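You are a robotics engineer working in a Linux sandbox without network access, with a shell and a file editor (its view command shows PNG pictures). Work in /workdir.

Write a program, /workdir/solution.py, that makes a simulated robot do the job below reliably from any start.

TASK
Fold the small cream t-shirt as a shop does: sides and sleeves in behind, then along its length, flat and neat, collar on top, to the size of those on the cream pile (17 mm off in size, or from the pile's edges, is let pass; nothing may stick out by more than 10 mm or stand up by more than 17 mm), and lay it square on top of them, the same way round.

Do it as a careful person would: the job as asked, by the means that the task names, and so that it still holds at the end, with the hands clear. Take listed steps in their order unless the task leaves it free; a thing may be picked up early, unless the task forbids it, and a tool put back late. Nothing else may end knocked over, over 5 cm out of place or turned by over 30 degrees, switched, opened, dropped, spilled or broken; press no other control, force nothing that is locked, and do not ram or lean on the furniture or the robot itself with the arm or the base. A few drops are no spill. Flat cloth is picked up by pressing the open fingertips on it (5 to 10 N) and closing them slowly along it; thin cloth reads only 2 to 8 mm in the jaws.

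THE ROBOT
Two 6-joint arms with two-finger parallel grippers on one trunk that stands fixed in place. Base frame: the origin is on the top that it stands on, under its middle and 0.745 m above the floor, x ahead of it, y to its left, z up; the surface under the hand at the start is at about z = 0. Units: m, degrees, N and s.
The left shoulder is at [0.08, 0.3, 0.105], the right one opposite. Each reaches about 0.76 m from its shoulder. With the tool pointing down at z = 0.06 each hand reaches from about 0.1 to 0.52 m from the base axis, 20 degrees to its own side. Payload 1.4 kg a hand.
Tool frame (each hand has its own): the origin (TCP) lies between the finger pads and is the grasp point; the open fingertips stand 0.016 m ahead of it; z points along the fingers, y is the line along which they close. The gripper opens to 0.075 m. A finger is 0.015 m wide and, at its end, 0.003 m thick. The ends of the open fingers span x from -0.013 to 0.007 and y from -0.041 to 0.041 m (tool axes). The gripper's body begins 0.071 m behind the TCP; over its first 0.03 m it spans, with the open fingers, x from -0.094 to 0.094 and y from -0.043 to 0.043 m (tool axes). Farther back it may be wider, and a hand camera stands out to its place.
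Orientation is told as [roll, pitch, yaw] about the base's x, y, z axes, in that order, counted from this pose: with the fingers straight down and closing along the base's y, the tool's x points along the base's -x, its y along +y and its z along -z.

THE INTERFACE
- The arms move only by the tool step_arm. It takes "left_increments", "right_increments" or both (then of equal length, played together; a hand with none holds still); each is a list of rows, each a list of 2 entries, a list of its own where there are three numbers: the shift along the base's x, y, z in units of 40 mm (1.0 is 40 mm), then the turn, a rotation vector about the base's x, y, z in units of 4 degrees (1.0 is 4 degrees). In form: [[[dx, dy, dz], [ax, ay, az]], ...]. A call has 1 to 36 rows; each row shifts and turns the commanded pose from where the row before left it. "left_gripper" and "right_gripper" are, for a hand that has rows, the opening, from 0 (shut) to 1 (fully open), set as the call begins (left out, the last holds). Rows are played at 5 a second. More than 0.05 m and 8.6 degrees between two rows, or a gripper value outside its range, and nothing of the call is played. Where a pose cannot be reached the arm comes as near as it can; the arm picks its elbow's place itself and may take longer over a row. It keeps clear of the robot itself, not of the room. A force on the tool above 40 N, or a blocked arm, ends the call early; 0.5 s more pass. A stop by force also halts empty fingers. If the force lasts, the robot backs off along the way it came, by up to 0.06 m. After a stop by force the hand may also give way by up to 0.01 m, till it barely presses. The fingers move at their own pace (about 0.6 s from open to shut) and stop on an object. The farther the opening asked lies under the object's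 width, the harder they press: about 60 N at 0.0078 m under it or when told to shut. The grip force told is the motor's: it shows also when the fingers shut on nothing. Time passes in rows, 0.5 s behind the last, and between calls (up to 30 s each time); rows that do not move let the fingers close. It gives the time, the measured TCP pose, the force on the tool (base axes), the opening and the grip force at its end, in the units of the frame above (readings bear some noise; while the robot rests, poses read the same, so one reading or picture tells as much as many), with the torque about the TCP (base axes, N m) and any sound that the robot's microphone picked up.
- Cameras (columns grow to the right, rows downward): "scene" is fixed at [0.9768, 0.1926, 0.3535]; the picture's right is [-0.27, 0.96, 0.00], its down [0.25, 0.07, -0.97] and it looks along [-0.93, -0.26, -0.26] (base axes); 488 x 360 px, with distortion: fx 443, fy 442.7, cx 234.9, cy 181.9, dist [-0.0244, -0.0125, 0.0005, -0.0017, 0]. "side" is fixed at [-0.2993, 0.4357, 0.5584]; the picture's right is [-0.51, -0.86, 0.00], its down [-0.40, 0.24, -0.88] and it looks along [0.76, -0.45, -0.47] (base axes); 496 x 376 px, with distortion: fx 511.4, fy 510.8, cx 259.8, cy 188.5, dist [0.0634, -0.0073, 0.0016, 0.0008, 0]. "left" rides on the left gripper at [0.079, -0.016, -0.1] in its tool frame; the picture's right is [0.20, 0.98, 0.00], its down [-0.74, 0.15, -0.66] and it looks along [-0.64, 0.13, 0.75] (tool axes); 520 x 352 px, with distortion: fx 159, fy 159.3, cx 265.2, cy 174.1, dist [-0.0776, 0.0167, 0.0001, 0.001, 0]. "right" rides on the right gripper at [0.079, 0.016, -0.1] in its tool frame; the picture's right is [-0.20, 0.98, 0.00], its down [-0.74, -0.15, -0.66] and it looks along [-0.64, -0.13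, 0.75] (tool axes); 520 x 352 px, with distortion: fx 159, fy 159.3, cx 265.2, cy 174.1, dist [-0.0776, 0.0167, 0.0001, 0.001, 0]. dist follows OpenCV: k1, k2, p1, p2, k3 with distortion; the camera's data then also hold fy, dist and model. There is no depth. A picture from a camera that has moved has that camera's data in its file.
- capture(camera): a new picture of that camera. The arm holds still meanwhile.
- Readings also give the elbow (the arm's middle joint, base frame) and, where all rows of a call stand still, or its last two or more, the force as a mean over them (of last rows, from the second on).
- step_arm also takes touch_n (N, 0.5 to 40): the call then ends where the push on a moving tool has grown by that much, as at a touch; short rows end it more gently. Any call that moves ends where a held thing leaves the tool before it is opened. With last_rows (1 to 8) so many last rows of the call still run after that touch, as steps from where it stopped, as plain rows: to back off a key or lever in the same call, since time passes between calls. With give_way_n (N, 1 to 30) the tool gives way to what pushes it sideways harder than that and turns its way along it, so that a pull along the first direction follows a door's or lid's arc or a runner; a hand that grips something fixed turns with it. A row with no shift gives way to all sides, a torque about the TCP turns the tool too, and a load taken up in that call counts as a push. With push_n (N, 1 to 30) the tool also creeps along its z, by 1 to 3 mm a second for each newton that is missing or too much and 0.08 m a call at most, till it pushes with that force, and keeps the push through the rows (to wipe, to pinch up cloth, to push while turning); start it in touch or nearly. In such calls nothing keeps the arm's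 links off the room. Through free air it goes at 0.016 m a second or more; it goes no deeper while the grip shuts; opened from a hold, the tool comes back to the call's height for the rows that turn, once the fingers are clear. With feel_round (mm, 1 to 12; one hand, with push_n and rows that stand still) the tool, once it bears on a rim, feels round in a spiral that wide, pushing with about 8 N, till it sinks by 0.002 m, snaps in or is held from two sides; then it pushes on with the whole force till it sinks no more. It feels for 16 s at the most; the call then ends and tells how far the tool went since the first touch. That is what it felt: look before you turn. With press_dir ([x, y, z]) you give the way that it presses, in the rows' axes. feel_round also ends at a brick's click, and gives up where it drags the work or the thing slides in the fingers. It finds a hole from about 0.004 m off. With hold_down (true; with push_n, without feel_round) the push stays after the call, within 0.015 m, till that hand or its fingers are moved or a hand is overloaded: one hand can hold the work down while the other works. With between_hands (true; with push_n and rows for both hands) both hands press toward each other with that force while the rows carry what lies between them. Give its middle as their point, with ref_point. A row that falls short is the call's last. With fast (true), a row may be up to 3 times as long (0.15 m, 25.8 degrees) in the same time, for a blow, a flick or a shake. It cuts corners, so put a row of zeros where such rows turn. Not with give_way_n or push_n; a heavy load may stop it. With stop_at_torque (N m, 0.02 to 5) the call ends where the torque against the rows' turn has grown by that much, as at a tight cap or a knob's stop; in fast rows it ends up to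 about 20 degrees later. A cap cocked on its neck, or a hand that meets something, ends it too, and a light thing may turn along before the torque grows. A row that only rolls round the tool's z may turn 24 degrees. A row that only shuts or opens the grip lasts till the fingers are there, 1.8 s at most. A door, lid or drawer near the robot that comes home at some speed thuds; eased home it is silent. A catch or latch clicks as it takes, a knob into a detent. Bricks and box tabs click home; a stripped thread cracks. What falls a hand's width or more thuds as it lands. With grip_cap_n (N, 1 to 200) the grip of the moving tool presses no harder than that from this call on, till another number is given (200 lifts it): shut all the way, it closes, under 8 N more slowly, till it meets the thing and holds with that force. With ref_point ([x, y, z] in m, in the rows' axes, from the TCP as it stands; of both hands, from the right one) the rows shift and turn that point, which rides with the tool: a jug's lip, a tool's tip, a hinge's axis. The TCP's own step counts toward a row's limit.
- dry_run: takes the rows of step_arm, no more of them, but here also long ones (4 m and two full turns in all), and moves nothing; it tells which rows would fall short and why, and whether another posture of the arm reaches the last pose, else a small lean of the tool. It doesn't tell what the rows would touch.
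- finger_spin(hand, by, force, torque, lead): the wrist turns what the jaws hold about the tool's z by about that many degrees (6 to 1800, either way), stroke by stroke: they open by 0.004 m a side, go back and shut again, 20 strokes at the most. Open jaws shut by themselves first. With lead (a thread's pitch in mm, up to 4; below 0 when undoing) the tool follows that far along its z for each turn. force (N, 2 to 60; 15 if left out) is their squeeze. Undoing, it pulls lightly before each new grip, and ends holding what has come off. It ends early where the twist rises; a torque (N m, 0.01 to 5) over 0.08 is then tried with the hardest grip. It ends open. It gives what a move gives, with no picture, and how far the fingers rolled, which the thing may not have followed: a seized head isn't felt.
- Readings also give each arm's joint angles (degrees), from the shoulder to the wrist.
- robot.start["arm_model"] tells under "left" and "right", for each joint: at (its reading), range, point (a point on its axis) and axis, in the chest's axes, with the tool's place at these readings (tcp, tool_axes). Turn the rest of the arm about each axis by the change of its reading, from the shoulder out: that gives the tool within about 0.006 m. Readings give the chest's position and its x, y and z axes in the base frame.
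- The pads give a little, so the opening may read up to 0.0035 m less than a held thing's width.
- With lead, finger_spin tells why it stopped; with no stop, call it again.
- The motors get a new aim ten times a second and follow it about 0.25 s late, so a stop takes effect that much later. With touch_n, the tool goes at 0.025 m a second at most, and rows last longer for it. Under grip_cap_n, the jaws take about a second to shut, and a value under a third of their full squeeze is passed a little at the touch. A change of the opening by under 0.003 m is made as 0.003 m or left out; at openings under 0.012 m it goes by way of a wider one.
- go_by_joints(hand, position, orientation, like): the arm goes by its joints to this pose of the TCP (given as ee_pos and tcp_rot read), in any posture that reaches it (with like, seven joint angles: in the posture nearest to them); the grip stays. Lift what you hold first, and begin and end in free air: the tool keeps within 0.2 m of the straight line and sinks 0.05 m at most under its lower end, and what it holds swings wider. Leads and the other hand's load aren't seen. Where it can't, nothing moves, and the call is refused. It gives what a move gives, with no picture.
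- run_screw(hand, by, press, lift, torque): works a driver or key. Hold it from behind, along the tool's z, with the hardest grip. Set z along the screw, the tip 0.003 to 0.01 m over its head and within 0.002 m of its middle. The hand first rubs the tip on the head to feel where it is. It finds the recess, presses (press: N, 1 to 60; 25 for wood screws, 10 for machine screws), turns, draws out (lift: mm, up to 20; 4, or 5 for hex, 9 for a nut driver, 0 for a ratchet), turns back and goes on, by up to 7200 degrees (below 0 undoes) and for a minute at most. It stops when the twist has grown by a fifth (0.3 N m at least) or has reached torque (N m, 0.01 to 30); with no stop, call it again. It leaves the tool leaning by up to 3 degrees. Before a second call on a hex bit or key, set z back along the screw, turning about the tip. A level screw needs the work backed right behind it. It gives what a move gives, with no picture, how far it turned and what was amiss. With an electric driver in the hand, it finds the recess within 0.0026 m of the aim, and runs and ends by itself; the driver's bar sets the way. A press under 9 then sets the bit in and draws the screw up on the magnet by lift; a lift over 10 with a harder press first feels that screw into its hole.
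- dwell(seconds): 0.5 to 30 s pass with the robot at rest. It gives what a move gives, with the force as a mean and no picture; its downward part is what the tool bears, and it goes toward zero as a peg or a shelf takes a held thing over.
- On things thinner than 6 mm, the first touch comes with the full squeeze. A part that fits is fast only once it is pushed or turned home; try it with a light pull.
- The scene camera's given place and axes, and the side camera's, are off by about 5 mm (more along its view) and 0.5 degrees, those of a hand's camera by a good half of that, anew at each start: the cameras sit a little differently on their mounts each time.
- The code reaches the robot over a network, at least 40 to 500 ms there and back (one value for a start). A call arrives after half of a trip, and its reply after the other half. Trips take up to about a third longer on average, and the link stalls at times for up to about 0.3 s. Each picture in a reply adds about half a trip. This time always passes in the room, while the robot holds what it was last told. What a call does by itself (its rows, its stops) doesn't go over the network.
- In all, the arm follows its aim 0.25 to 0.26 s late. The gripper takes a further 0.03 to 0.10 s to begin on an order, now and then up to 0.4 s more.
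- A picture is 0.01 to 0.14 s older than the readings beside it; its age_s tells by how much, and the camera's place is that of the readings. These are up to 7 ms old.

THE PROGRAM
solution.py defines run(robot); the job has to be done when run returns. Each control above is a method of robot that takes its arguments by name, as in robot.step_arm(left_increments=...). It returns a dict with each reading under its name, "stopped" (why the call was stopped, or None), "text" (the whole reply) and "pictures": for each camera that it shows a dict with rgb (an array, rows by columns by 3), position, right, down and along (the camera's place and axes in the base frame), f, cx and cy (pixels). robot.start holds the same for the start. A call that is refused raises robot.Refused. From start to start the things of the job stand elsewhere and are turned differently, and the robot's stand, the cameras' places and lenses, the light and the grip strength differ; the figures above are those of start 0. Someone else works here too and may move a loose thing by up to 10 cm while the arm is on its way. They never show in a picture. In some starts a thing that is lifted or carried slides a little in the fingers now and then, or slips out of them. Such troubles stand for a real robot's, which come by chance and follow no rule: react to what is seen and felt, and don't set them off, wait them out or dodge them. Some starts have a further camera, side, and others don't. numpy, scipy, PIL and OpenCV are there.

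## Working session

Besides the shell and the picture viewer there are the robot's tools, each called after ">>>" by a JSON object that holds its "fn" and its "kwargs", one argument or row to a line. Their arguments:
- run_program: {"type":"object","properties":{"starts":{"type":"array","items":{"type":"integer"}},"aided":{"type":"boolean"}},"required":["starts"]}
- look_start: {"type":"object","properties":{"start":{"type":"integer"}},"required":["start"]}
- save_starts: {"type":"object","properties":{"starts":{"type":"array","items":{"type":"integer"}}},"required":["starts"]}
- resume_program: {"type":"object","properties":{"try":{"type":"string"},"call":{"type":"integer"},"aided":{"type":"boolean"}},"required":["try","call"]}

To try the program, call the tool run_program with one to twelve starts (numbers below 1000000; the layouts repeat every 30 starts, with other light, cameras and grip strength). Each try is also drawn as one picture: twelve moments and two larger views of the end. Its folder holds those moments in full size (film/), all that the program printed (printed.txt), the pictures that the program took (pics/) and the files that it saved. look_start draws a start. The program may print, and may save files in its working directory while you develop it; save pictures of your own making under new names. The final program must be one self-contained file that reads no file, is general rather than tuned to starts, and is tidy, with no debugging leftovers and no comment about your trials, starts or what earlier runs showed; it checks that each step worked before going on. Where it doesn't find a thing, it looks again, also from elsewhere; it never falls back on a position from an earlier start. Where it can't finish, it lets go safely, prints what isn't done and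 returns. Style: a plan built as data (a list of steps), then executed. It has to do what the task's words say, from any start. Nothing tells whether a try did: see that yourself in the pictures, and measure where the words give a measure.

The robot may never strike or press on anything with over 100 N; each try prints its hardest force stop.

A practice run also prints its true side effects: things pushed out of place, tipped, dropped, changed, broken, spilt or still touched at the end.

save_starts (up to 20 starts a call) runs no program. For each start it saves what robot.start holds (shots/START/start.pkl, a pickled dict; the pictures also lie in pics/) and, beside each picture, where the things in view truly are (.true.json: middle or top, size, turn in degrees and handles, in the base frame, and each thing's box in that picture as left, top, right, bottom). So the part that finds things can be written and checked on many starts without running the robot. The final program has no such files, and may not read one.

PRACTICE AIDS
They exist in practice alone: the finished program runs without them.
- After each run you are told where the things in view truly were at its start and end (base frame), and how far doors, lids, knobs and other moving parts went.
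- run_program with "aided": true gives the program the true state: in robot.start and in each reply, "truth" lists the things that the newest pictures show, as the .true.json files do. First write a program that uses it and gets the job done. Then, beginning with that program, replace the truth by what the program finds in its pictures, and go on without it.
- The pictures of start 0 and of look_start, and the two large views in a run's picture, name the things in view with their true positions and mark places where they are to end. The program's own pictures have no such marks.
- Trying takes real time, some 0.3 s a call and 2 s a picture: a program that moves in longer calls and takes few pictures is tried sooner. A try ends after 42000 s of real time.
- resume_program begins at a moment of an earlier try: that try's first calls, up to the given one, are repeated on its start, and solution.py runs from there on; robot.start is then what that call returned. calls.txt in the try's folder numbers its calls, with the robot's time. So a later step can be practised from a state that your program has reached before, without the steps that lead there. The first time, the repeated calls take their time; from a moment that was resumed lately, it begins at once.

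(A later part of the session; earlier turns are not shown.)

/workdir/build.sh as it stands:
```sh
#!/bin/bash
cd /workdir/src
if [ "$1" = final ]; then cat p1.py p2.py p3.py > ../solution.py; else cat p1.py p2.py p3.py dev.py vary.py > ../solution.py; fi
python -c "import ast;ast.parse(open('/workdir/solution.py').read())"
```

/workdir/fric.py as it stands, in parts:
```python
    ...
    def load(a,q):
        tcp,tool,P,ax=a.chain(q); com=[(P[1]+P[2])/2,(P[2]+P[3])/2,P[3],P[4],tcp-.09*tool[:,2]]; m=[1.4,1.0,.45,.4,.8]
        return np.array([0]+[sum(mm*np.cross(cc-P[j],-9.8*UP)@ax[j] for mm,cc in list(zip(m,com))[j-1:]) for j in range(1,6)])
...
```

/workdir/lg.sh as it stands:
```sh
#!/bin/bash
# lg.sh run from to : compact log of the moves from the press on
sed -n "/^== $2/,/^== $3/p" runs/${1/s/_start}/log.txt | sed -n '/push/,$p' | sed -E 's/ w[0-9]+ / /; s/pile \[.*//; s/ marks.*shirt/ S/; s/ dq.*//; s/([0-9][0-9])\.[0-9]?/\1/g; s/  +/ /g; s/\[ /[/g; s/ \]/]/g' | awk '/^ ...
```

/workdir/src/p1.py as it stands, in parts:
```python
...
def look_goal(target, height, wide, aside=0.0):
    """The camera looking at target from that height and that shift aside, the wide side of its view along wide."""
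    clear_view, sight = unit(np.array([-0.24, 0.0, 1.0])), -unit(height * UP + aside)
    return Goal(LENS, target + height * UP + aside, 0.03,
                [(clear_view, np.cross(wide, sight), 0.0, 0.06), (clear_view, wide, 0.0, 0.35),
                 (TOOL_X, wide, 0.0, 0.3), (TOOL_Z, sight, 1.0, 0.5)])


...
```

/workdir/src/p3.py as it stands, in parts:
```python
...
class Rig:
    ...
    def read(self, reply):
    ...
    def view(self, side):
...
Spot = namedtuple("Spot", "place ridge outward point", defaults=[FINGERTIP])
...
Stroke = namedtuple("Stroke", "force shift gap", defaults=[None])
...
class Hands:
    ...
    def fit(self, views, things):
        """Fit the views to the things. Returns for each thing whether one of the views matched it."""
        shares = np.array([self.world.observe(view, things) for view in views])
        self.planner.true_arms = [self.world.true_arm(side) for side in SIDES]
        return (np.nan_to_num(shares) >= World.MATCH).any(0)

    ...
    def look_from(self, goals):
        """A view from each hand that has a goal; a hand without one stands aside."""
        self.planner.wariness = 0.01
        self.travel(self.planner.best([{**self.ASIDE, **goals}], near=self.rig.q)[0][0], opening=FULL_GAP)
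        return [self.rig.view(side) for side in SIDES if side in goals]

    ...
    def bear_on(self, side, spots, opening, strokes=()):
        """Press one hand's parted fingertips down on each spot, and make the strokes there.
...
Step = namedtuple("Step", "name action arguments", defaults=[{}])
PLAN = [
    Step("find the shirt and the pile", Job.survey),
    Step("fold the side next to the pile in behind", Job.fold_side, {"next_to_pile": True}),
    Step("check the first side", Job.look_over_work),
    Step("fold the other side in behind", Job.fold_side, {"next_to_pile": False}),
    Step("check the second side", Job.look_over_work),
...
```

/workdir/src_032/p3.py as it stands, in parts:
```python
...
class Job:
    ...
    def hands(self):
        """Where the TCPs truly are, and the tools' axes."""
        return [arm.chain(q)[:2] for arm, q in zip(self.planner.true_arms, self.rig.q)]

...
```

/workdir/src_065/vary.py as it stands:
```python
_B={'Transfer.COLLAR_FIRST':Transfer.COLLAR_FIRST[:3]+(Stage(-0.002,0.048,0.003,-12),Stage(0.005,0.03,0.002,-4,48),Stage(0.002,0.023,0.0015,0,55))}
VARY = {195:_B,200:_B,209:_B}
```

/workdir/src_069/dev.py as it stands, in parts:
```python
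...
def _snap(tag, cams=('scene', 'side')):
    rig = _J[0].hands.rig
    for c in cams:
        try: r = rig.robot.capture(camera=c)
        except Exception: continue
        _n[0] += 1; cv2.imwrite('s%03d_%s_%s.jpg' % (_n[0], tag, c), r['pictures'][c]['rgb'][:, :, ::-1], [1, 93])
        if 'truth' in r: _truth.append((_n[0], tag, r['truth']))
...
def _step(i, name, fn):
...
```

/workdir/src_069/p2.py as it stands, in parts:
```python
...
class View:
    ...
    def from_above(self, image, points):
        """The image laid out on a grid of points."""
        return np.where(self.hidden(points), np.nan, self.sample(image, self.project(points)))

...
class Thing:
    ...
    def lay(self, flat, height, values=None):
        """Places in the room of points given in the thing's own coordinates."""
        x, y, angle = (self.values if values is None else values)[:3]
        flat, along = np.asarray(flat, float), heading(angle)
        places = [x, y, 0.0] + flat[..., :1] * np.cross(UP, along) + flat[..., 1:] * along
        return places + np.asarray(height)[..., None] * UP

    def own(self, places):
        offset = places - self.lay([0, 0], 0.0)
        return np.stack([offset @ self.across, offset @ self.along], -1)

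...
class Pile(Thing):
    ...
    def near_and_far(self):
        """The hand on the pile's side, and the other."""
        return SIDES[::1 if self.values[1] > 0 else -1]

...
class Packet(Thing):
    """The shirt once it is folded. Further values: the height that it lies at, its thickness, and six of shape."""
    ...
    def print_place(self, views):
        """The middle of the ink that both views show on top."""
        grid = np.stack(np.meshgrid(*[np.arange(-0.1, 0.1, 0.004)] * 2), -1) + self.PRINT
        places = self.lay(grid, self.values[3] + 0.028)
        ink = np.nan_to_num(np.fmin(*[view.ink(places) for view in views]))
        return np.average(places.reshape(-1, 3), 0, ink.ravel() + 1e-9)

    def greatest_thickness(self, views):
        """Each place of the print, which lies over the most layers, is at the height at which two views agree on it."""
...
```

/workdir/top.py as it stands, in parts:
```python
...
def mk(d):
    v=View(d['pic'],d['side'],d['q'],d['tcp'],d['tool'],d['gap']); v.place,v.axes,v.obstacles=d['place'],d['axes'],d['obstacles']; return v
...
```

```bash
cd /workdir && ./lg.sh 067s285 10 11 170 | head -14; ./lg.sh 070s302 10 11 170 | head -14;  ./lg.sh 070s308 10 12 170 | head -60
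```

```text
t206 n8 push=3.0 tips [499 84 29] [507 -94 31] gap [59 59] Fz 3.6 3.5 
t209 n9 push=3.0 tips [503 44 30] [512 -62 30] gap [59 59] Fz 2.8 7.1 
t210 n4 push=3.0 tips [505 37 31] [510 -42 30] gap [59 59] Fz 2.9 12 
t211 n3 push=3.0 tips [506 37 31] [509 -40 30] gap [59 59] Fz 3.1 2.8 
t213 n3 open=0.036 tips [503 39 20] [505 -47 24] gap [35 35] Fz 0.8 0.9 
t214 n3 open=0.018 tips [501 42 14] [505 -52 17] gap [16 16] Fz 2.0 1.0 
t216 n3 open=0.0 tips [498 43 14] [502 -52 15] gap [8.8 8.] Fz 1.5 2.6 
t217 n3 tips [498 39 11] [502 -48 14] gap [8.8 8.] Fz 3.3 3.9 
t218 n3 tips [498 40 13] [501 -48 15] gap [8.8 8.] Fz 0.6 1.5 
t221 n9 tips [493 37 117] [496 -47 122] gap [8.8 8.] Fz -1.0 -0.4  miss [-5.2 3.2 -12] [-2.1 -1.5 -6.4]
t226 n17 tips [356 -216 175] [343 -295 178] gap [8.8 8.] Fz -1.7 1.2  miss [-1.8 1.6 4.6] [-1.5 2.3 6.2]
 fit79 r [96] tip own [-271 -200] z178 S [512 -2.6 6.4] [-0. -45 4.4 -3.4 8.1 -3. -1. -3.2] 
t229 n9 tips [434 -307 156] [419 -386 159] gap [8.8 8.] Fz -1.7 -0.9  miss [-0. 1.1 -0.4] [1.8 1.4 1.6]

t207 n8 push=3.0 tips [500 102 32] [518 -74 31] gap [60 59] Fz 3.7 5.8 
t210 n9 push=3.0 tips [508 61 31] [521 -43 30] gap [60 59] Fz 3.6 7.9 
t211 n4 push=3.0 tips [510 54 31] [517 -21 30] gap [60 59] Fz 6.2 8.2 
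t212 n3 push=3.0 tips [511 54 31] [516 -17 30] gap [60 59] Fz 2.7 4.1 
t214 n3 open=0.036 tips [509 57 21] [511 -26 24] gap [36 35] Fz 2.7 0.2 
t216 n3 open=0.018 tips [505 60 13] [509 -33 12] gap [18 16] Fz 1.8 0.8 
t217 n3 open=0.0 tips [503 59 15] [507 -32 14] gap [9. 8.8] Fz 1.3 1.9 
t218 n3 tips [503 56 13] [508 -29 15] gap [9. 8.8] Fz 3.7 2.5 
t219 n3 tips [502 56 15] [506 -30 15] gap [9. 8.8] Fz 0.3 1.7 
t222 n9 tips [499 55 116] [503 -26 120] gap [9. 8.8] Fz -1.2 -0.2  miss [-4.1 3.8 -13] [0.8 0.8 -7.6]
t227 n18 tips [304 -168 173] [278 -241 179] gap [9. 8.7] Fz -0.5 0.1  miss [-2.7 1.6 3.8] [3.4 0.6 8.4]
 fit81 r [96] tip own [-212 -281] z180 S [518 16 9.8] [0. -46 2.3 -4. 8.8 -1.3 -3.1 -2.2] 
t231 n9 tips [378 -268 157] [345 -340 161] gap [9. 8.5] Fz -1.7 -0.9  miss [-1. 2.3 -0.7] [2.1 0.6 0.5]

t193 n8 push=3.0 tips [241 81 26] [215 -88 26] gap [59 59] Fz 5.0 3.1 
t196 n9 push=3.0 tips [231 33 28] [218 -44 28] gap [59 59] Fz 1.1 4.4 
t197 n2 push=3.0 tips [232 32 28] [217 -38 28] gap [59 59] Fz 5.1 5.1 
t198 n3 push=3.0 tips [233 32 28] [218 -37 28] gap [59 59] Fz 5.5 1.7 
t200 n3 open=0.036 tips [231 36 18] [221 -42 23] gap [33 35] Fz 0.7 0.8 
t202 n3 open=0.018 tips [234 42 14] [220 -49 14] gap [18 16] Fz 0.8 1.7 
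t203 n3 open=0.0 tips [234 44 12] [221 -49 13] gap [7. 5.1] Fz 1.7 2.3 
t205 n3 tips [233 41 12] [220 -47 13] gap [7. 5.1] Fz 2.5 3.3 
t206 n3 tips [229 43 20] [216 -48 21] gap [7. 5.1] Fz -1.3 -1.8 
t209 n9 tips [241 39 132] [227 -40 133] gap [7. 5.1] Fz -1.7 -1.6  miss [7.5 -1.1 3.3] [5.5 0.2 3.]
t213 n14 tips [267 269 171] [261 190 170] gap [6.7 5.1] Fz -1.6 -0.4  miss [-1.6 -1.9 0.1] [0.8 -0.2 -1.6]
 fit77 l [88] tip own [-275 1.7] z171 S [227 -2.9 171] [-0. 35 2.2 -7.3 4.8 0.7 2.5 3.2] 
t216 n8 tips [263 379 163] [253 299 163] gap [6.7 4.9] Fz -1.0 -1.2  miss [0. -1. -2.6] [-4. 0.3 0.1]
t218 n6 tips [281 383 118] [280 301 122] gap [6.7 4.9] Fz 0.3 -1.5  miss [0.1 0.8 0.8] [3.5 0.8 4.1]
t221 n9 tips [330 382 75] [326 297 74] gap [6.7 4.9] Fz -1.0 -0.5  miss [0.8 2.3 1.9] [1.3 -0.6 0.7]
t223 n6 tips [303 381 64] [301 300 60] gap [6.7 4.9] Fz 1.4 1.6  miss [5.4 -0.6 -2.7] [7.2 0.6 -6.5]
t225 n3 tips [294 382 66] [290 300 61] gap [6.7 4.9] Fz 0.5 0.5  miss [-4.2 0.4 -0.5] [-3.5 0.5 -5.1]
t226 n3 open=0.038 tips [294 382 66] [287 299 64] gap [6.7 37] Fz 0.4 -0.8 
t229 n8 tips [294 381 66] [285 241 124] gap [6.7 37] Fz 0.0 0.3  miss [0.4 -1.1 -0.3] [1.6 0.7 -3.6]
t231 n8 tips [294 381 66] [285 298 85] gap [6.7 37] Fz -0.2 -0.5  miss [0. 0.1 -0.] [-4.7 -2.1 3.9]
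t234 n9 push=3.0 tips [294 381 66] [287 302 72] gap [6.7 37] Fz 0.7 1.1 
t235 n3 open=0.038 tips [292 381 65] [287 302 72] gap [37 37] Fz -0.5 2.6 
t237 n7 tips [295 423 142] [287 302 72] gap [37 37] Fz -0.3 2.2  miss [-0. 0.1 1.6] [-0. -0. 0.1]
t239 n3 tips [294 423 143] [288 302 82] gap [37 37] Fz -1.0 0.2 
t240 n4 tips [295 424 142] [291 299 102] gap [37 37] Fz 0.5 -0.9  miss [0.9 0.8 -0.6] [0.9 -1.4 -19]
== 11 smooth it out call 177
t244 n16 open=0.045 tips [295 299 143] [369 -250 203] gap [44 44] Fz 0.5 1.0  miss [-1.7 -1.6 -0.] [0.8 0.3 8.4]
t246 n6 tips [293 300 61] [366 -252 194] gap [44 44] Fz 1.2 1.6  miss [-3.8 -0.3 0.1] [-2.3 -1.1 0.1]
t248 n5 push=7.0 tips [295 300 51] [366 -252 194] gap [44 44] Fz 5.7 1.7 
t249 n2 push=7.0 open=0.055 tips [295 301 50] [366 -252 194] gap [54 44] Fz 8.0 1.3 
t250 n2 push=7.0 open=0.065 tips [294 301 49] [366 -252 194] gap [65 44] Fz 8.0 2.3 
t251 n2 push=7.0 open=0.075 tips [294 301 49] [366 -252 194] gap [74 44] Fz 6.7 1.6 
t253 n3 tips [290 302 55] [366 -252 194] gap [75 44] Fz -0.4 0.0 
t254 n5 tips [287 304 126] [369 -250 195] gap [75 44] Fz -1.1 0.5  miss [-4.5 1.5 -2.5] [0.2 0.3 0.4]
t256 n1 open=0.045 tips [284 305 127] [369 -250 194] gap [45 44] Fz -2.0 -0.4 
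t258 n8 tips [300 385 62] [369 -251 194] gap [45 44] Fz 1.2 -1.4  miss [-2.1 -4.8 0.6] [0.8 0.1 0.1]
t259 n5 push=7.0 tips [304 386 51] [369 -251 194] gap [45 44] Fz 2.7 -1.3 
t260 n2 push=7.0 open=0.055 tips [304 386 48] [369 -251 194] gap [54 44] Fz 4.6 -0.8 
t262 n2 push=7.0 open=0.065 tips [307 387 47] [369 -251 194] gap [64 44] Fz 8.4 -1.0 
t262 n2 push=7.0 open=0.075 tips [309 387 48] [369 -251 194] gap [74 44] Fz 7.7 -1.7 
t264 n3 tips [301 386 52] [369 -251 194] gap [74 44] Fz 1.0 -0.4 
t265 n5 tips [290 389 124] [369 -251 194] gap [74 44] Fz -1.3 -1.9  miss [-9.8 -0.9 -4.2] [0.3 0.1 0.1]
t267 n1 open=0.045 tips [287 388 125] [369 -251 194] gap [44 44] Fz -0.9 -0.2 
t268 n5 tips [254 392 60] [369 -251 194] gap [44 44] Fz 0.7 -0.7  miss [-3.4 -1. -1.4] [0.3 0.1 0.1]
t270 n5 push=7.0 tips [258 393 49] [369 -251 194] gap [44 44] Fz 3.4 0.1 
t271 n2 push=7.0 open=0.055 tips [259 393 46] [369 -251 194] gap [54 44] Fz 6.9 0.0 
t272 n2 push=7.0 open=0.065 tips [261 394 47] [369 -251 194] gap [64 44] Fz 7.0 -0.7 
t273 n2 push=7.0 open=0.075 tips [263 395 47] [369 -251 194] gap [74 44] Fz 7.8 0.2 
t274 n3 tips [253 393 53] [369 -251 194] gap [74 44] Fz 0.1 -0.4 
t276 n5 tips [247 391 124] [367 -250 194] gap [74 44] Fz -0.3 -0.3  miss [-6. -1.5 -3.8] [-1.7 0.3 -0.6]
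t277 n1 open=0.045 tips [243 391 125] [367 -250 194] gap [44 44] Fz -0.7 -0.8 
t280 n8 tips [251 306 62] [368 -251 194] gap [44 44] Fz 0.8 0.0  miss [-1. 3. 0.6] [-0.2 -0.7 -0.4]
t281 n5 push=7.0 tips [255 306 49] [368 -251 194] gap [44 44] Fz 5.5 -0.1 
t282 n2 push=7.0 open=0.055 tips [254 305 48] [368 -251 194] gap [54 44] Fz 7.9 -0.5 
t283 n2 push=7.0 open=0.065 tips [251 306 48] [368 -251 194] gap [64 44] Fz 7.8 0.2 
t284 n2 push=7.0 open=0.075 tips [247 307 48] [368 -251 194] gap [74 44] Fz 6.9 -0.6 
t286 n3 tips [243 307 54] [368 -251 194] gap [75 44] Fz 0.1 -0.8 
t287 n5 tips [240 303 128] [369 -251 196] gap [75 44] Fz -1.1 1.4  miss [-0.4 -1. -0.] [0.6 -0.3 1.4]
t288 n1 open=0.045 tips [237 303 128] [369 -251 196] gap [45 44] Fz -1.2 0.7 
```

```bash
cd /workdir && export OMP_NUM_THREADS=1 OPENBLAS_NUM_THREADS=1; python - <<'E'
import pickle,glob
for d in sorted(glob.glob('runs/070_start*')+glob.glob('runs/067_start*')):
    D=pickle.load(open(d+'/views.pkl','rb')); seen=[]
    for n,tag,t in D['truth']:
        for x in t:
            if 'neck' in x and tag in('fold','end'):
                v='%s%.0f'%(tag[0],x['top_z']*1e3-42*(tag=='end'))
                if v not in seen[-1:]: seen.append(v)
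    print(d[5:],*seen, open(d+'/calls.txt').read().split('\n')[-2])
print([x for n,tag,t in D['truth'] for x in t if 'neck' in x][-1])
E
cat src/ex2.py src/va.py
```

```text
067_start270 f29 f39 f49 f56 f55 e59 281 431.5 s capture
067_start272 f28 f29 f48 f41 e38 253 334.8 s capture
067_start273 f22 f24 f35 f36 f37 e35 263 433.9 s capture
067_start274 f33 f25 f36 f42 f41 e35 263 444.7 s capture
067_start282 f22 f24 f37 f33 e32 249 341.2 s capture
067_start285 f22 f28 f38 f39 e35 258 347.3 s capture
067_start290 f25 f33 f43 f42 f38 e38 273 373.3 s capture
067_start299 f22 f25 f32 f46 f48 e34 273 445.8 s capture
070_start302 f25 f24 f45 f38 e34 237 329.2 s capture
070_start308 f21 f26 f36 f38 e35 231 314.0 s capture
070_start316 f23 f25 f41 f45 f42 e35 253 344.9 s capture
{'name': 'small cream t-shirt', 'centre': [0.263, 0.22, 0.055], 'corners': [[0.369, 0.124, 0.059], [0.359, 0.315, 0.039], [0.165, 0.301, 0.051], [0.165, 0.145, 0.045]], 'top_z': 0.077, 'own_corners': [[0.325, 0.24, 0.043], [0.319, 0.194, 0.047], [0.329, 0.261, 0.057], [0.327, 0.168, 0.043]], 'lies_open': 0.27, 'neck': [0.38, 0.209, 0.043]}
def _st(tag):
    _snap('pat'); T=[x for t in _truth[-2:] for x in t[2]]; x=[x for x in T if 'neck' in x][-1]; P=([x for x in T if x['name'].startswith('folded') and x['centre'][2]>.02] or [x for x in _J[0].hands.rig.robot.start['truth'] if x['name'].startswith('folded') and x['centre'][2]>.02])[-1]
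    a=np.radians(P['yaw']+270); al=heading(a); M=np.array([np.cross(UP,al),al]); g=lambda p:(np.array(p)-P['centre'])@M.T*1e3; c=g(x['corners']); c=c[np.lexsort((c[:,0]>0,c[:,1]>0))]
    print('%s N%.0f F%.0f,%.0f t%.0f p%.0f'%(tag,g(x['neck'])[1],c[2,1],c[3,1],x['top_z']*1e3,al@P['centre']*1e3),end='| ')
def _pat(j,at,lengthwise=False,opening=.048,spread=None,shift=0):
    p=j.pile; d=(p.across,p.along) if lengthwise else (p.along,p.across)
    j.hands.bear_on(p.near_and_far[0],[Spot(q,*d) for q in p.lay(at,p.top)],opening,shift*p.along,spread); _st(('S' if spread else 'P')+'%.0f,%.0f'%(at[-1][0]*1e3,at[-1][1]*1e3))
def _exp(j):
    _st('start')
    for a in EXP: _pat(j,*a)
PLAN[11]=Step('x',_step(11,'x',_exp))
Transfer.LINE=.008
Transfer.SWEEP=((-.05,.125,.012,-15,42),(-.05,.1,.008,-15,42),(-.035,.072,.005,-15,42),(-.01,.05,.003,-15,42),(.008,.036,.002,-15,42),(0,.02,.0015,0,55))
```

```bash
cd /workdir && export OMP_NUM_THREADS=1 OPENBLAS_NUM_THREADS=1; cat > src/ex3.py <<'E'
def _summit(self, views):
    def pattern(view, height, aside):
        light = view.from_above(view.light, self.lay(grid + [aside, 0], self.values[3] + height))
        return np.nan_to_num(light - cv2.GaussianBlur(light, (9, 9), 2.0))
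    def agreement(height, aside):
        first, second = pattern(views[0], height, aside), pattern(views[1], height, -aside)
        both, *each = (cv2.GaussianBlur(image, (0, 0), 5) for image in (first * second, first ** 2, second ** 2))
        return both / np.sqrt(np.prod(np.add(each, 5e-4), 0))
    grid = np.stack(np.meshgrid(np.arange(-0.06, 0.061, 0.002), np.arange(-0.044, 0.031, 0.002)), -1)
    grid += self.own(self.print_place(views))
    heights, asides = np.arange(0.01, 0.07, 0.001), np.linspace(-0.003, 0.003, 9)
    scores = max((np.array([agreement(height, aside) for height in heights]) for aside in asides), key=lambda scores: scores.max(0).mean())
    good = scores.max(0) >= np.median(scores.max(0)); H = heights[scores.argmax(0)][good]; top = np.percentile(H, 97)
    pts = grid[good][H >= top - .001]; p = pts[np.linalg.norm(pts - pts[:, None], axis=-1).sum(0).argmin()]
    return self.lay(p, 0.0), top
def _st(tag):
    _snap('pat', ('scene', _J[0].pile.near_and_far[0])); T=[x for t in _truth[-2:] for x in t[2]]; x=[x for x in T if 'neck' in x][-1]; P=_J[0].pile
    g=lambda p:P.own(np.array(p))*1e3; c=g(x['corners']); c=c[np.lexsort((c[:,0]>0,c[:,1]>0))]
    print('%s N%.0f F%.0f,%.0f W%.0f/%.0f m%.0f t%.0f'%(tag,g(x['neck'])[1],c[2,1],c[3,1],c[1,0]-c[0,0],c[3,0]-c[2,0],x['centre'][2]*1e3,x['top_z']*1e3),end='| ')
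def _measure(j):
    packet, pile, views = j.packet, j.pile, []
    for shift in np.outer((0.09, -0.09), pile.along):
        views += j.hands.look_from({pile.near_and_far[0]: look_goal(packet.middle, 0.3, pile.along, shift)})
    j.hands.fit(views, [packet]); p, h = _summit(packet, views); p = pile.own(p)
    print('\n est %.0f at %.0f,%.0f'%(h*1e3+42, *(p*1e3)), end=' '); return p
def _act(j, kind, at):
    pile = j.pile; d = (pile.along, pile.across) if kind in 'XQ' else (pile.across, pile.along)
    spots = [Spot(q, *d) for q in pile.lay(np.reshape(at, (-1, 2)), pile.top)]
    gaps = {'S': (.045, .055, .065, .075), 'N': (.015, .03, .045, .06, .075), 'X': (.03, .04, .05, .06), 'P': (.02,), 'Q': (.03,)}[kind]
    j.hands.bear_on(pile.near_and_far[0], spots, gaps[0], [Stroke(7.0, 0.001 * pile.along, g) for g in gaps[1:]]); _st(kind)
def _exp(j):
    j.hands.rig.read(j.hands.rig.robot.robot.start); _step_now[0] = 12; _st('start')
    for kind in EXP: _act(j, kind, _measure(j))
    _measure(j)
PLAN[:] = [Step('x', _step(12, 'x', _exp))]
E
(echo "VARY = {}"; echo "RESUME = ('067_start290', 11, 12); EXP='PSNQX'"; cat src/ex3.py) > src/vary.py; ./build.sh
```

```text
(no output)
```

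>>> {"fn": "resume_program", "kwargs": {
  "try": "067_start290",
  "call": 273,
  "aided": true
}}

```text
start 290: the program ran to its end; ended at 485 s after 76 calls; force stops 0; side effects: none; picture: runs/071_start290/film.png
truly, at the start (base frame, m): small cream t-shirt middle [0.318, 0.12, 0.002], its own corners (two of the hem, then the upper outer ends) [[0.559, -0.033, 0.002], [0.539, 0.299, 0.002], [0.189, 0.365, 0.003], [0.218, -0.139, 0.003]], the middle of its top edge [0.115, 0.108, 0.002], 100% lying open; folded cream t-shirt middle [0.466, -0.206, 0.031], turned 74.0 degrees; folded cream t-shirt middle [0.471, -0.198, 0.01], turned 71.0 degrees; paper offcut middle [0.42, 0.58, 0.015], its own corners [[0.477, 0.545, 0.015], [0.482, 0.605, 0.015], [0.363, 0.615, 0.015], [0.358, 0.555, 0.015]], 100% lying open; blank watercolour sheet middle [0.405, 0.73, 0.015], its own corners [[0.495, 0.675, 0.015], [0.489, 0.794, 0.015], [0.315, 0.785, 0.015], [0.321, 0.666, 0.015]], 100% lying open
truly, at the end (base frame, m): small cream t-shirt middle [0.472, -0.208, 0.057], its own corners (two of the hem, then the upper outer ends) [[0.415, -0.207, 0.049], [0.436, -0.163, 0.052], [0.389, -0.241, 0.066], [0.432, -0.128, 0.047]], the middle of its top edge [0.363, -0.186, 0.043], 25% lying open; folded cream t-shirt middle [0.468, -0.205, 0.031], turned 74.0 degrees; folded cream t-shirt middle [0.472, -0.197, 0.01], turned 72.0 degrees; paper offcut middle [0.42, 0.58, 0.015], its own corners [[0.477, 0.545, 0.015], [0.482, 0.605, 0.015], [0.363, 0.615, 0.015], [0.358, 0.555, 0.015]], 100% lying open
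start N-96 F105,110 W156/156 m57 t80| 
 est 86 at -30,-1 P N-96 F105,110 W155/157 m57 t80| 
 est 83 at -41,1 S N-96 F105,110 W157/157 m57 t80| 
 est 83 at -30,2 N N-97 F105,110 W156/157 m57 t80| 
 est 82 at -36,0 Q N-97 F105,110 W157/157 m57 t80| 
 est 83 at -32,3 X N-97 F104,110 W158/157 m57 t80| 
 est 82 at -6,12
```

```bash
cd /workdir && export OMP_NUM_THREADS=1 OPENBLAS_NUM_THREADS=1; cat > hem.py <<'E'
import pickle,glob,sys,numpy as np
for d in sys.argv[1:]:
    D=pickle.load(open(d+'/views.pkl','rb')); out=d[5:].replace('_start','s')
    V=[v for v in D['views'] if v.get('at')==8]
    if not V: continue
    n8=V[-1]['n']; a8=V[-1]['packet'][2]; ae=D['views'][-1]['pile'][2]
    V6=[v for v in D['views'] if v.get('at')==6]; V4=[v for v in D['views'] if v.get('at')==4]
    L=[(V4[-1]['n'],'fold',V4[-1]['shirt'][2]),(V6[-1]['n'],'fold',V6[-1]['shirt'][2])] if V4 else []
    for n0,want,a in L+[(n8,'fold',a8),(0,'end',ae)]:
        X=[x for n,tag,t in D['truth'] if tag==want and n>n0 for x in t if 'neck' in x]
        if not X: continue
        x=X[0]; al=np.array([np.cos(a),np.sin(a),0]); M=np.array([np.cross([0,0,1],al),al,[0,0,1]]); c=(np.array(x['own_corners'])-x['neck'])@M.T*1e3
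        out+=' | t%2.0f'%(x['top_z']*1e3-42*(want=='end'))+''.join(' %3.0f,%3.0f,%2.0f'%tuple(p) for p in c[:2+2*(want=='end')])
    print(out)
E
python hem.py runs/070_start* runs/067_start* runs/065_start*
```

```text
070s302 | t24  -1,420, 0  14,419, 0 | t45  -8,283, 0  34,260, 2 | t38  -2, 75, 7  38, 70, 3 | t34 -13, 62, 5  34, 61, 5 -60, 54,13  52, 53, 5
070s308 | t26   4,420, 0  27,413,-1 | t36   3,266, 6  27,270, 6 | t38  -6, 87,11  50,107, 8 | t35  -1, 83,11  50,100,11 -21, 55,16  48, 46, 6
070s316 | t25   1,423, 0  17,415, 0 | t41  -4,235, 0  22,274,-1 | t45 -10, 60, 1  24, 78, 2 | t35 -26, 57, 0  20, 60, 4 -48, 55,14  45, 50, 0
067s270 | t39  13,416, 0  47,386, 0 | t49   0,302, 1  39,290, 0 | t56  17,112,13  57,116,13 | t59  60,100, 4  61,114,22 -29, 76, 4  34, 58, 0
067s272 | t29  -5,423, 0  14,418,-1 | t48 -29,267, 0  19,253, 2 | t41 -20, 58, 4  27, 86,19 | t38 -18, 43, 5  33, 70,13 -25, 62,11  63, 48,13
067s273 | t24  -5,423, 0  17,417, 0 | t35 -22,262, 2  20,268, 6 | t36 -24, 58,13  32,101,10 | t35 -40, 58,11  22, 96,13 -65, 50,20  35, 45, 3
067s274 | t25 -18,421, 0  18,418, 0 | t36 -24,255, 2  35,250, 2 | t42 -38, 92,14  24, 64, 5 | t35 -40, 80,13  24, 56, 5 -51, 65,13  28, 49, 3
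067s282 | t24 -23,420, 0  23,421, 0 | t37 -19,270, 1  38,260, 6 | t33 -34, 52, 4  36, 64, 8 | t32 -40, 48, 7  40, 52, 9 -55, 63,14  41, 43,13
067s285 | t28 -18,420, 0   5,422, 0 | t38 -30,263, 8  22,263, 6 | t39 -28, 52, 4  38, 50, 3 | t35 -47, 40, 8  37, 43, 3 -61, 50,23  50, 63,15
067s290 | t33   4,421, 0   3,413, 6 | t43 -11,267, 0  19,279, 6 | t42  -1, 73, 8  47, 79, 7 | t38 -10, 58, 6  39, 65, 9 -48, 40,24  72, 51, 5
067s299 | t25 -10,423, 0   1,416, 0 | t32 -19,271, 5  -1,263, 2 | t46 -18, 81, 8  14, 71, 2 | t34 -20, 70, 8  19, 58, 2 -61, 54,10  40, 53, 6
065s180 | t28 -21,422, 0  59,424, 0 | t35 -19,262, 2  70,256, 2 | t37 -21, 57, 4  74, 52, 2 | t42 -22, 48, 7  78, 52,11 -37, 66,21  39, 55, 8
065s181 | t25 -15,425, 0  29,415, 0 | t44 -23,255, 2  26,259, 1 | t39 -24, 61, 3  32, 65, 1 | t31 -30, 57, 3  21, 64, 5 -66, 65,11  51, 72,10
065s182 | t28  -8,427, 0   6,414, 0 | t36  -5,262, 4  29,254, 2 | t38   6, 75, 9  41, 80,11 | t41   4, 69, 5  46, 72, 9 -41, 54,11  74, 68, 8
065s190 | t24  -3,422, 0  10,418, 0 | t37  -7,262, 5   6,258, 1 | t37  -7, 77,16  18, 81,16 | t31 -15, 68,15   7, 78,14 -64, 53,17  47, 54,12
065s191 | t24   6,420, 0  20,418, 0 | t37   8,259, 3  34,260, 1 | t39   7, 89,11  41, 62, 1 | t30   2, 76,11  39, 63, 1 -64, 61, 9  51, 54, 0
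065s192 | t24 -45,427, 0  23,411, 0 | t34 -52,250, 0  23,262, 9 | t37 -46, 71, 6  32,102,12 | t35 -44, 47, 7  38, 85,10 -44, 49,14  44, 56, 6
065s195 | t26 -12,423, 0  12,419, 0 | t43 -34,257, 0  17,259, 2 | t42 -18, 65, 0  33, 71, 4 | t40 -27, 63, 0  23, 63, 3 -37, 59, 6  63, 59, 0
065s197 | t27   8,420, 0  24,414, 0 | t42   6,265, 2  14,270, 6 | t42   9, 79, 5  27, 87, 5 | t33   2, 73, 5  20, 83, 8 -44, 63, 9  42, 74, 0
065s199 | t24  10,419, 0  37,413, 0 | t41  10,267, 6  23,258, 1 | t44  -9, 74,18   6, 88,23 | t36 -16, 70,14   3, 75,13 -63, 55,10  18, 37, 0
065s200 | t26  -4,419, 0  23,416, 0 | t40 -22,267,-1  22,253, 2 | t37 -14, 67, 7  29, 57, 2 | t41 -26, 61, 4  30, 57, 2 -55, 55,13  44, 46, 0
065s208 | t35  -0,419, 0  37,417,-1 | t36  -9,263, 3  36,257, 5 | t40 -17, 70, 4  31, 74, 5 | t31 -28, 58, 5  23, 71, 6 -62, 61,13  18, 58, 0
065s209 | t25  -1,420, 0  22,419, 0 | t44 -19,253, 0  15,252, 2 | t41 -20, 73, 4  14, 60, 2 | t38 -30, 62, 2   3, 54, 3 -67, 65,13  43, 49, 4
```

```bash
cd /workdir && export OMP_NUM_THREADS=1 OPENBLAS_NUM_THREADS=1; echo "VARY = {}" > src/vary.py; ./build.sh final; ls runs | wc -l; grep -l TROUBLE runs/*/log.txt | while read f; do echo -n "${f:5:12} $(grep TROUBLE $f | head -1 | cut -c18-50); "; done | tail -c 1500; echo; grep -l "left the tool" runs/*/log.txt | wc -l; cat > thick.py <<'E'
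import sys,glob
from top import *
E=[]
for d in sys.argv[1:]:
    D=pickle.load(open(d+'/views.pkl','rb')); V=[v for v in D['views'] if v.get('at')==12][-2:]
    if len(V)<2: continue
    P=Packet(); P.values=V[-1]['packet']; x=[x for n,tag,t in D['truth'] if tag=='end' for x in t if 'neck' in x][-1]
    e=P.greatest_thickness([mk(v) for v in V])*1e3; t=x['top_z']*1e3-42; E.append(e-t); print(d[5:].replace('_start','s'),'%.0f/%.0f (base %.0f)'%(e,t,P.values[3]*1e3),end='; ')
print('\nmean %.1f sd %.1f'%(np.mean(E),np.std(E)))
E
python thick.py runs/070_start* runs/067_start2[789][2-9] runs/067_start290 runs/071_start* runs/065_start*
```

```text
206
038_start46/ the cloth did not stay in the fin; 039_start44/ he folded shirt could not be draw; 053_start32/ the cloth did not stay in the fin; 054_start105 the cloth did not stay in the fin; 054_start119 the cloth did not stay in the fin; 
1
070s302 37/34 (base 40); 070s308 32/35 (base 44); 070s316 38/35 (base 41); 067s272 39/38 (base 41); 067s273 32/35 (base 41); 067s274 37/35 (base 40); 067s282 30/32 (base 42); 067s285 30/35 (base 41); 067s299 37/34 (base 43); 067s290 44/38 (base 42); 071s290 40/38 (base 42); 065s180 53/42 (base 40); 065s181 44/31 (base 41); 065s182 56/41 (base 39); 065s190 27/31 (base 42); 065s191 29/30 (base 41); 065s192 10/35 (base 41); 065s195 65/40 (base 41); 065s197 32/33 (base 41); 065s199 26/36 (base 43); 065s200 51/41 (base 42); 065s208 44/31 (base 42); 065s209 48/38 (base 45); 
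mean 2.7 sd 9.8
```

```bash
cd /workdir && ./build.sh final && awk 'length>120' solution.py | wc -l; grep -c "development only" solution.py; cp solution.py sol_072.py
```

```text
0
0
```

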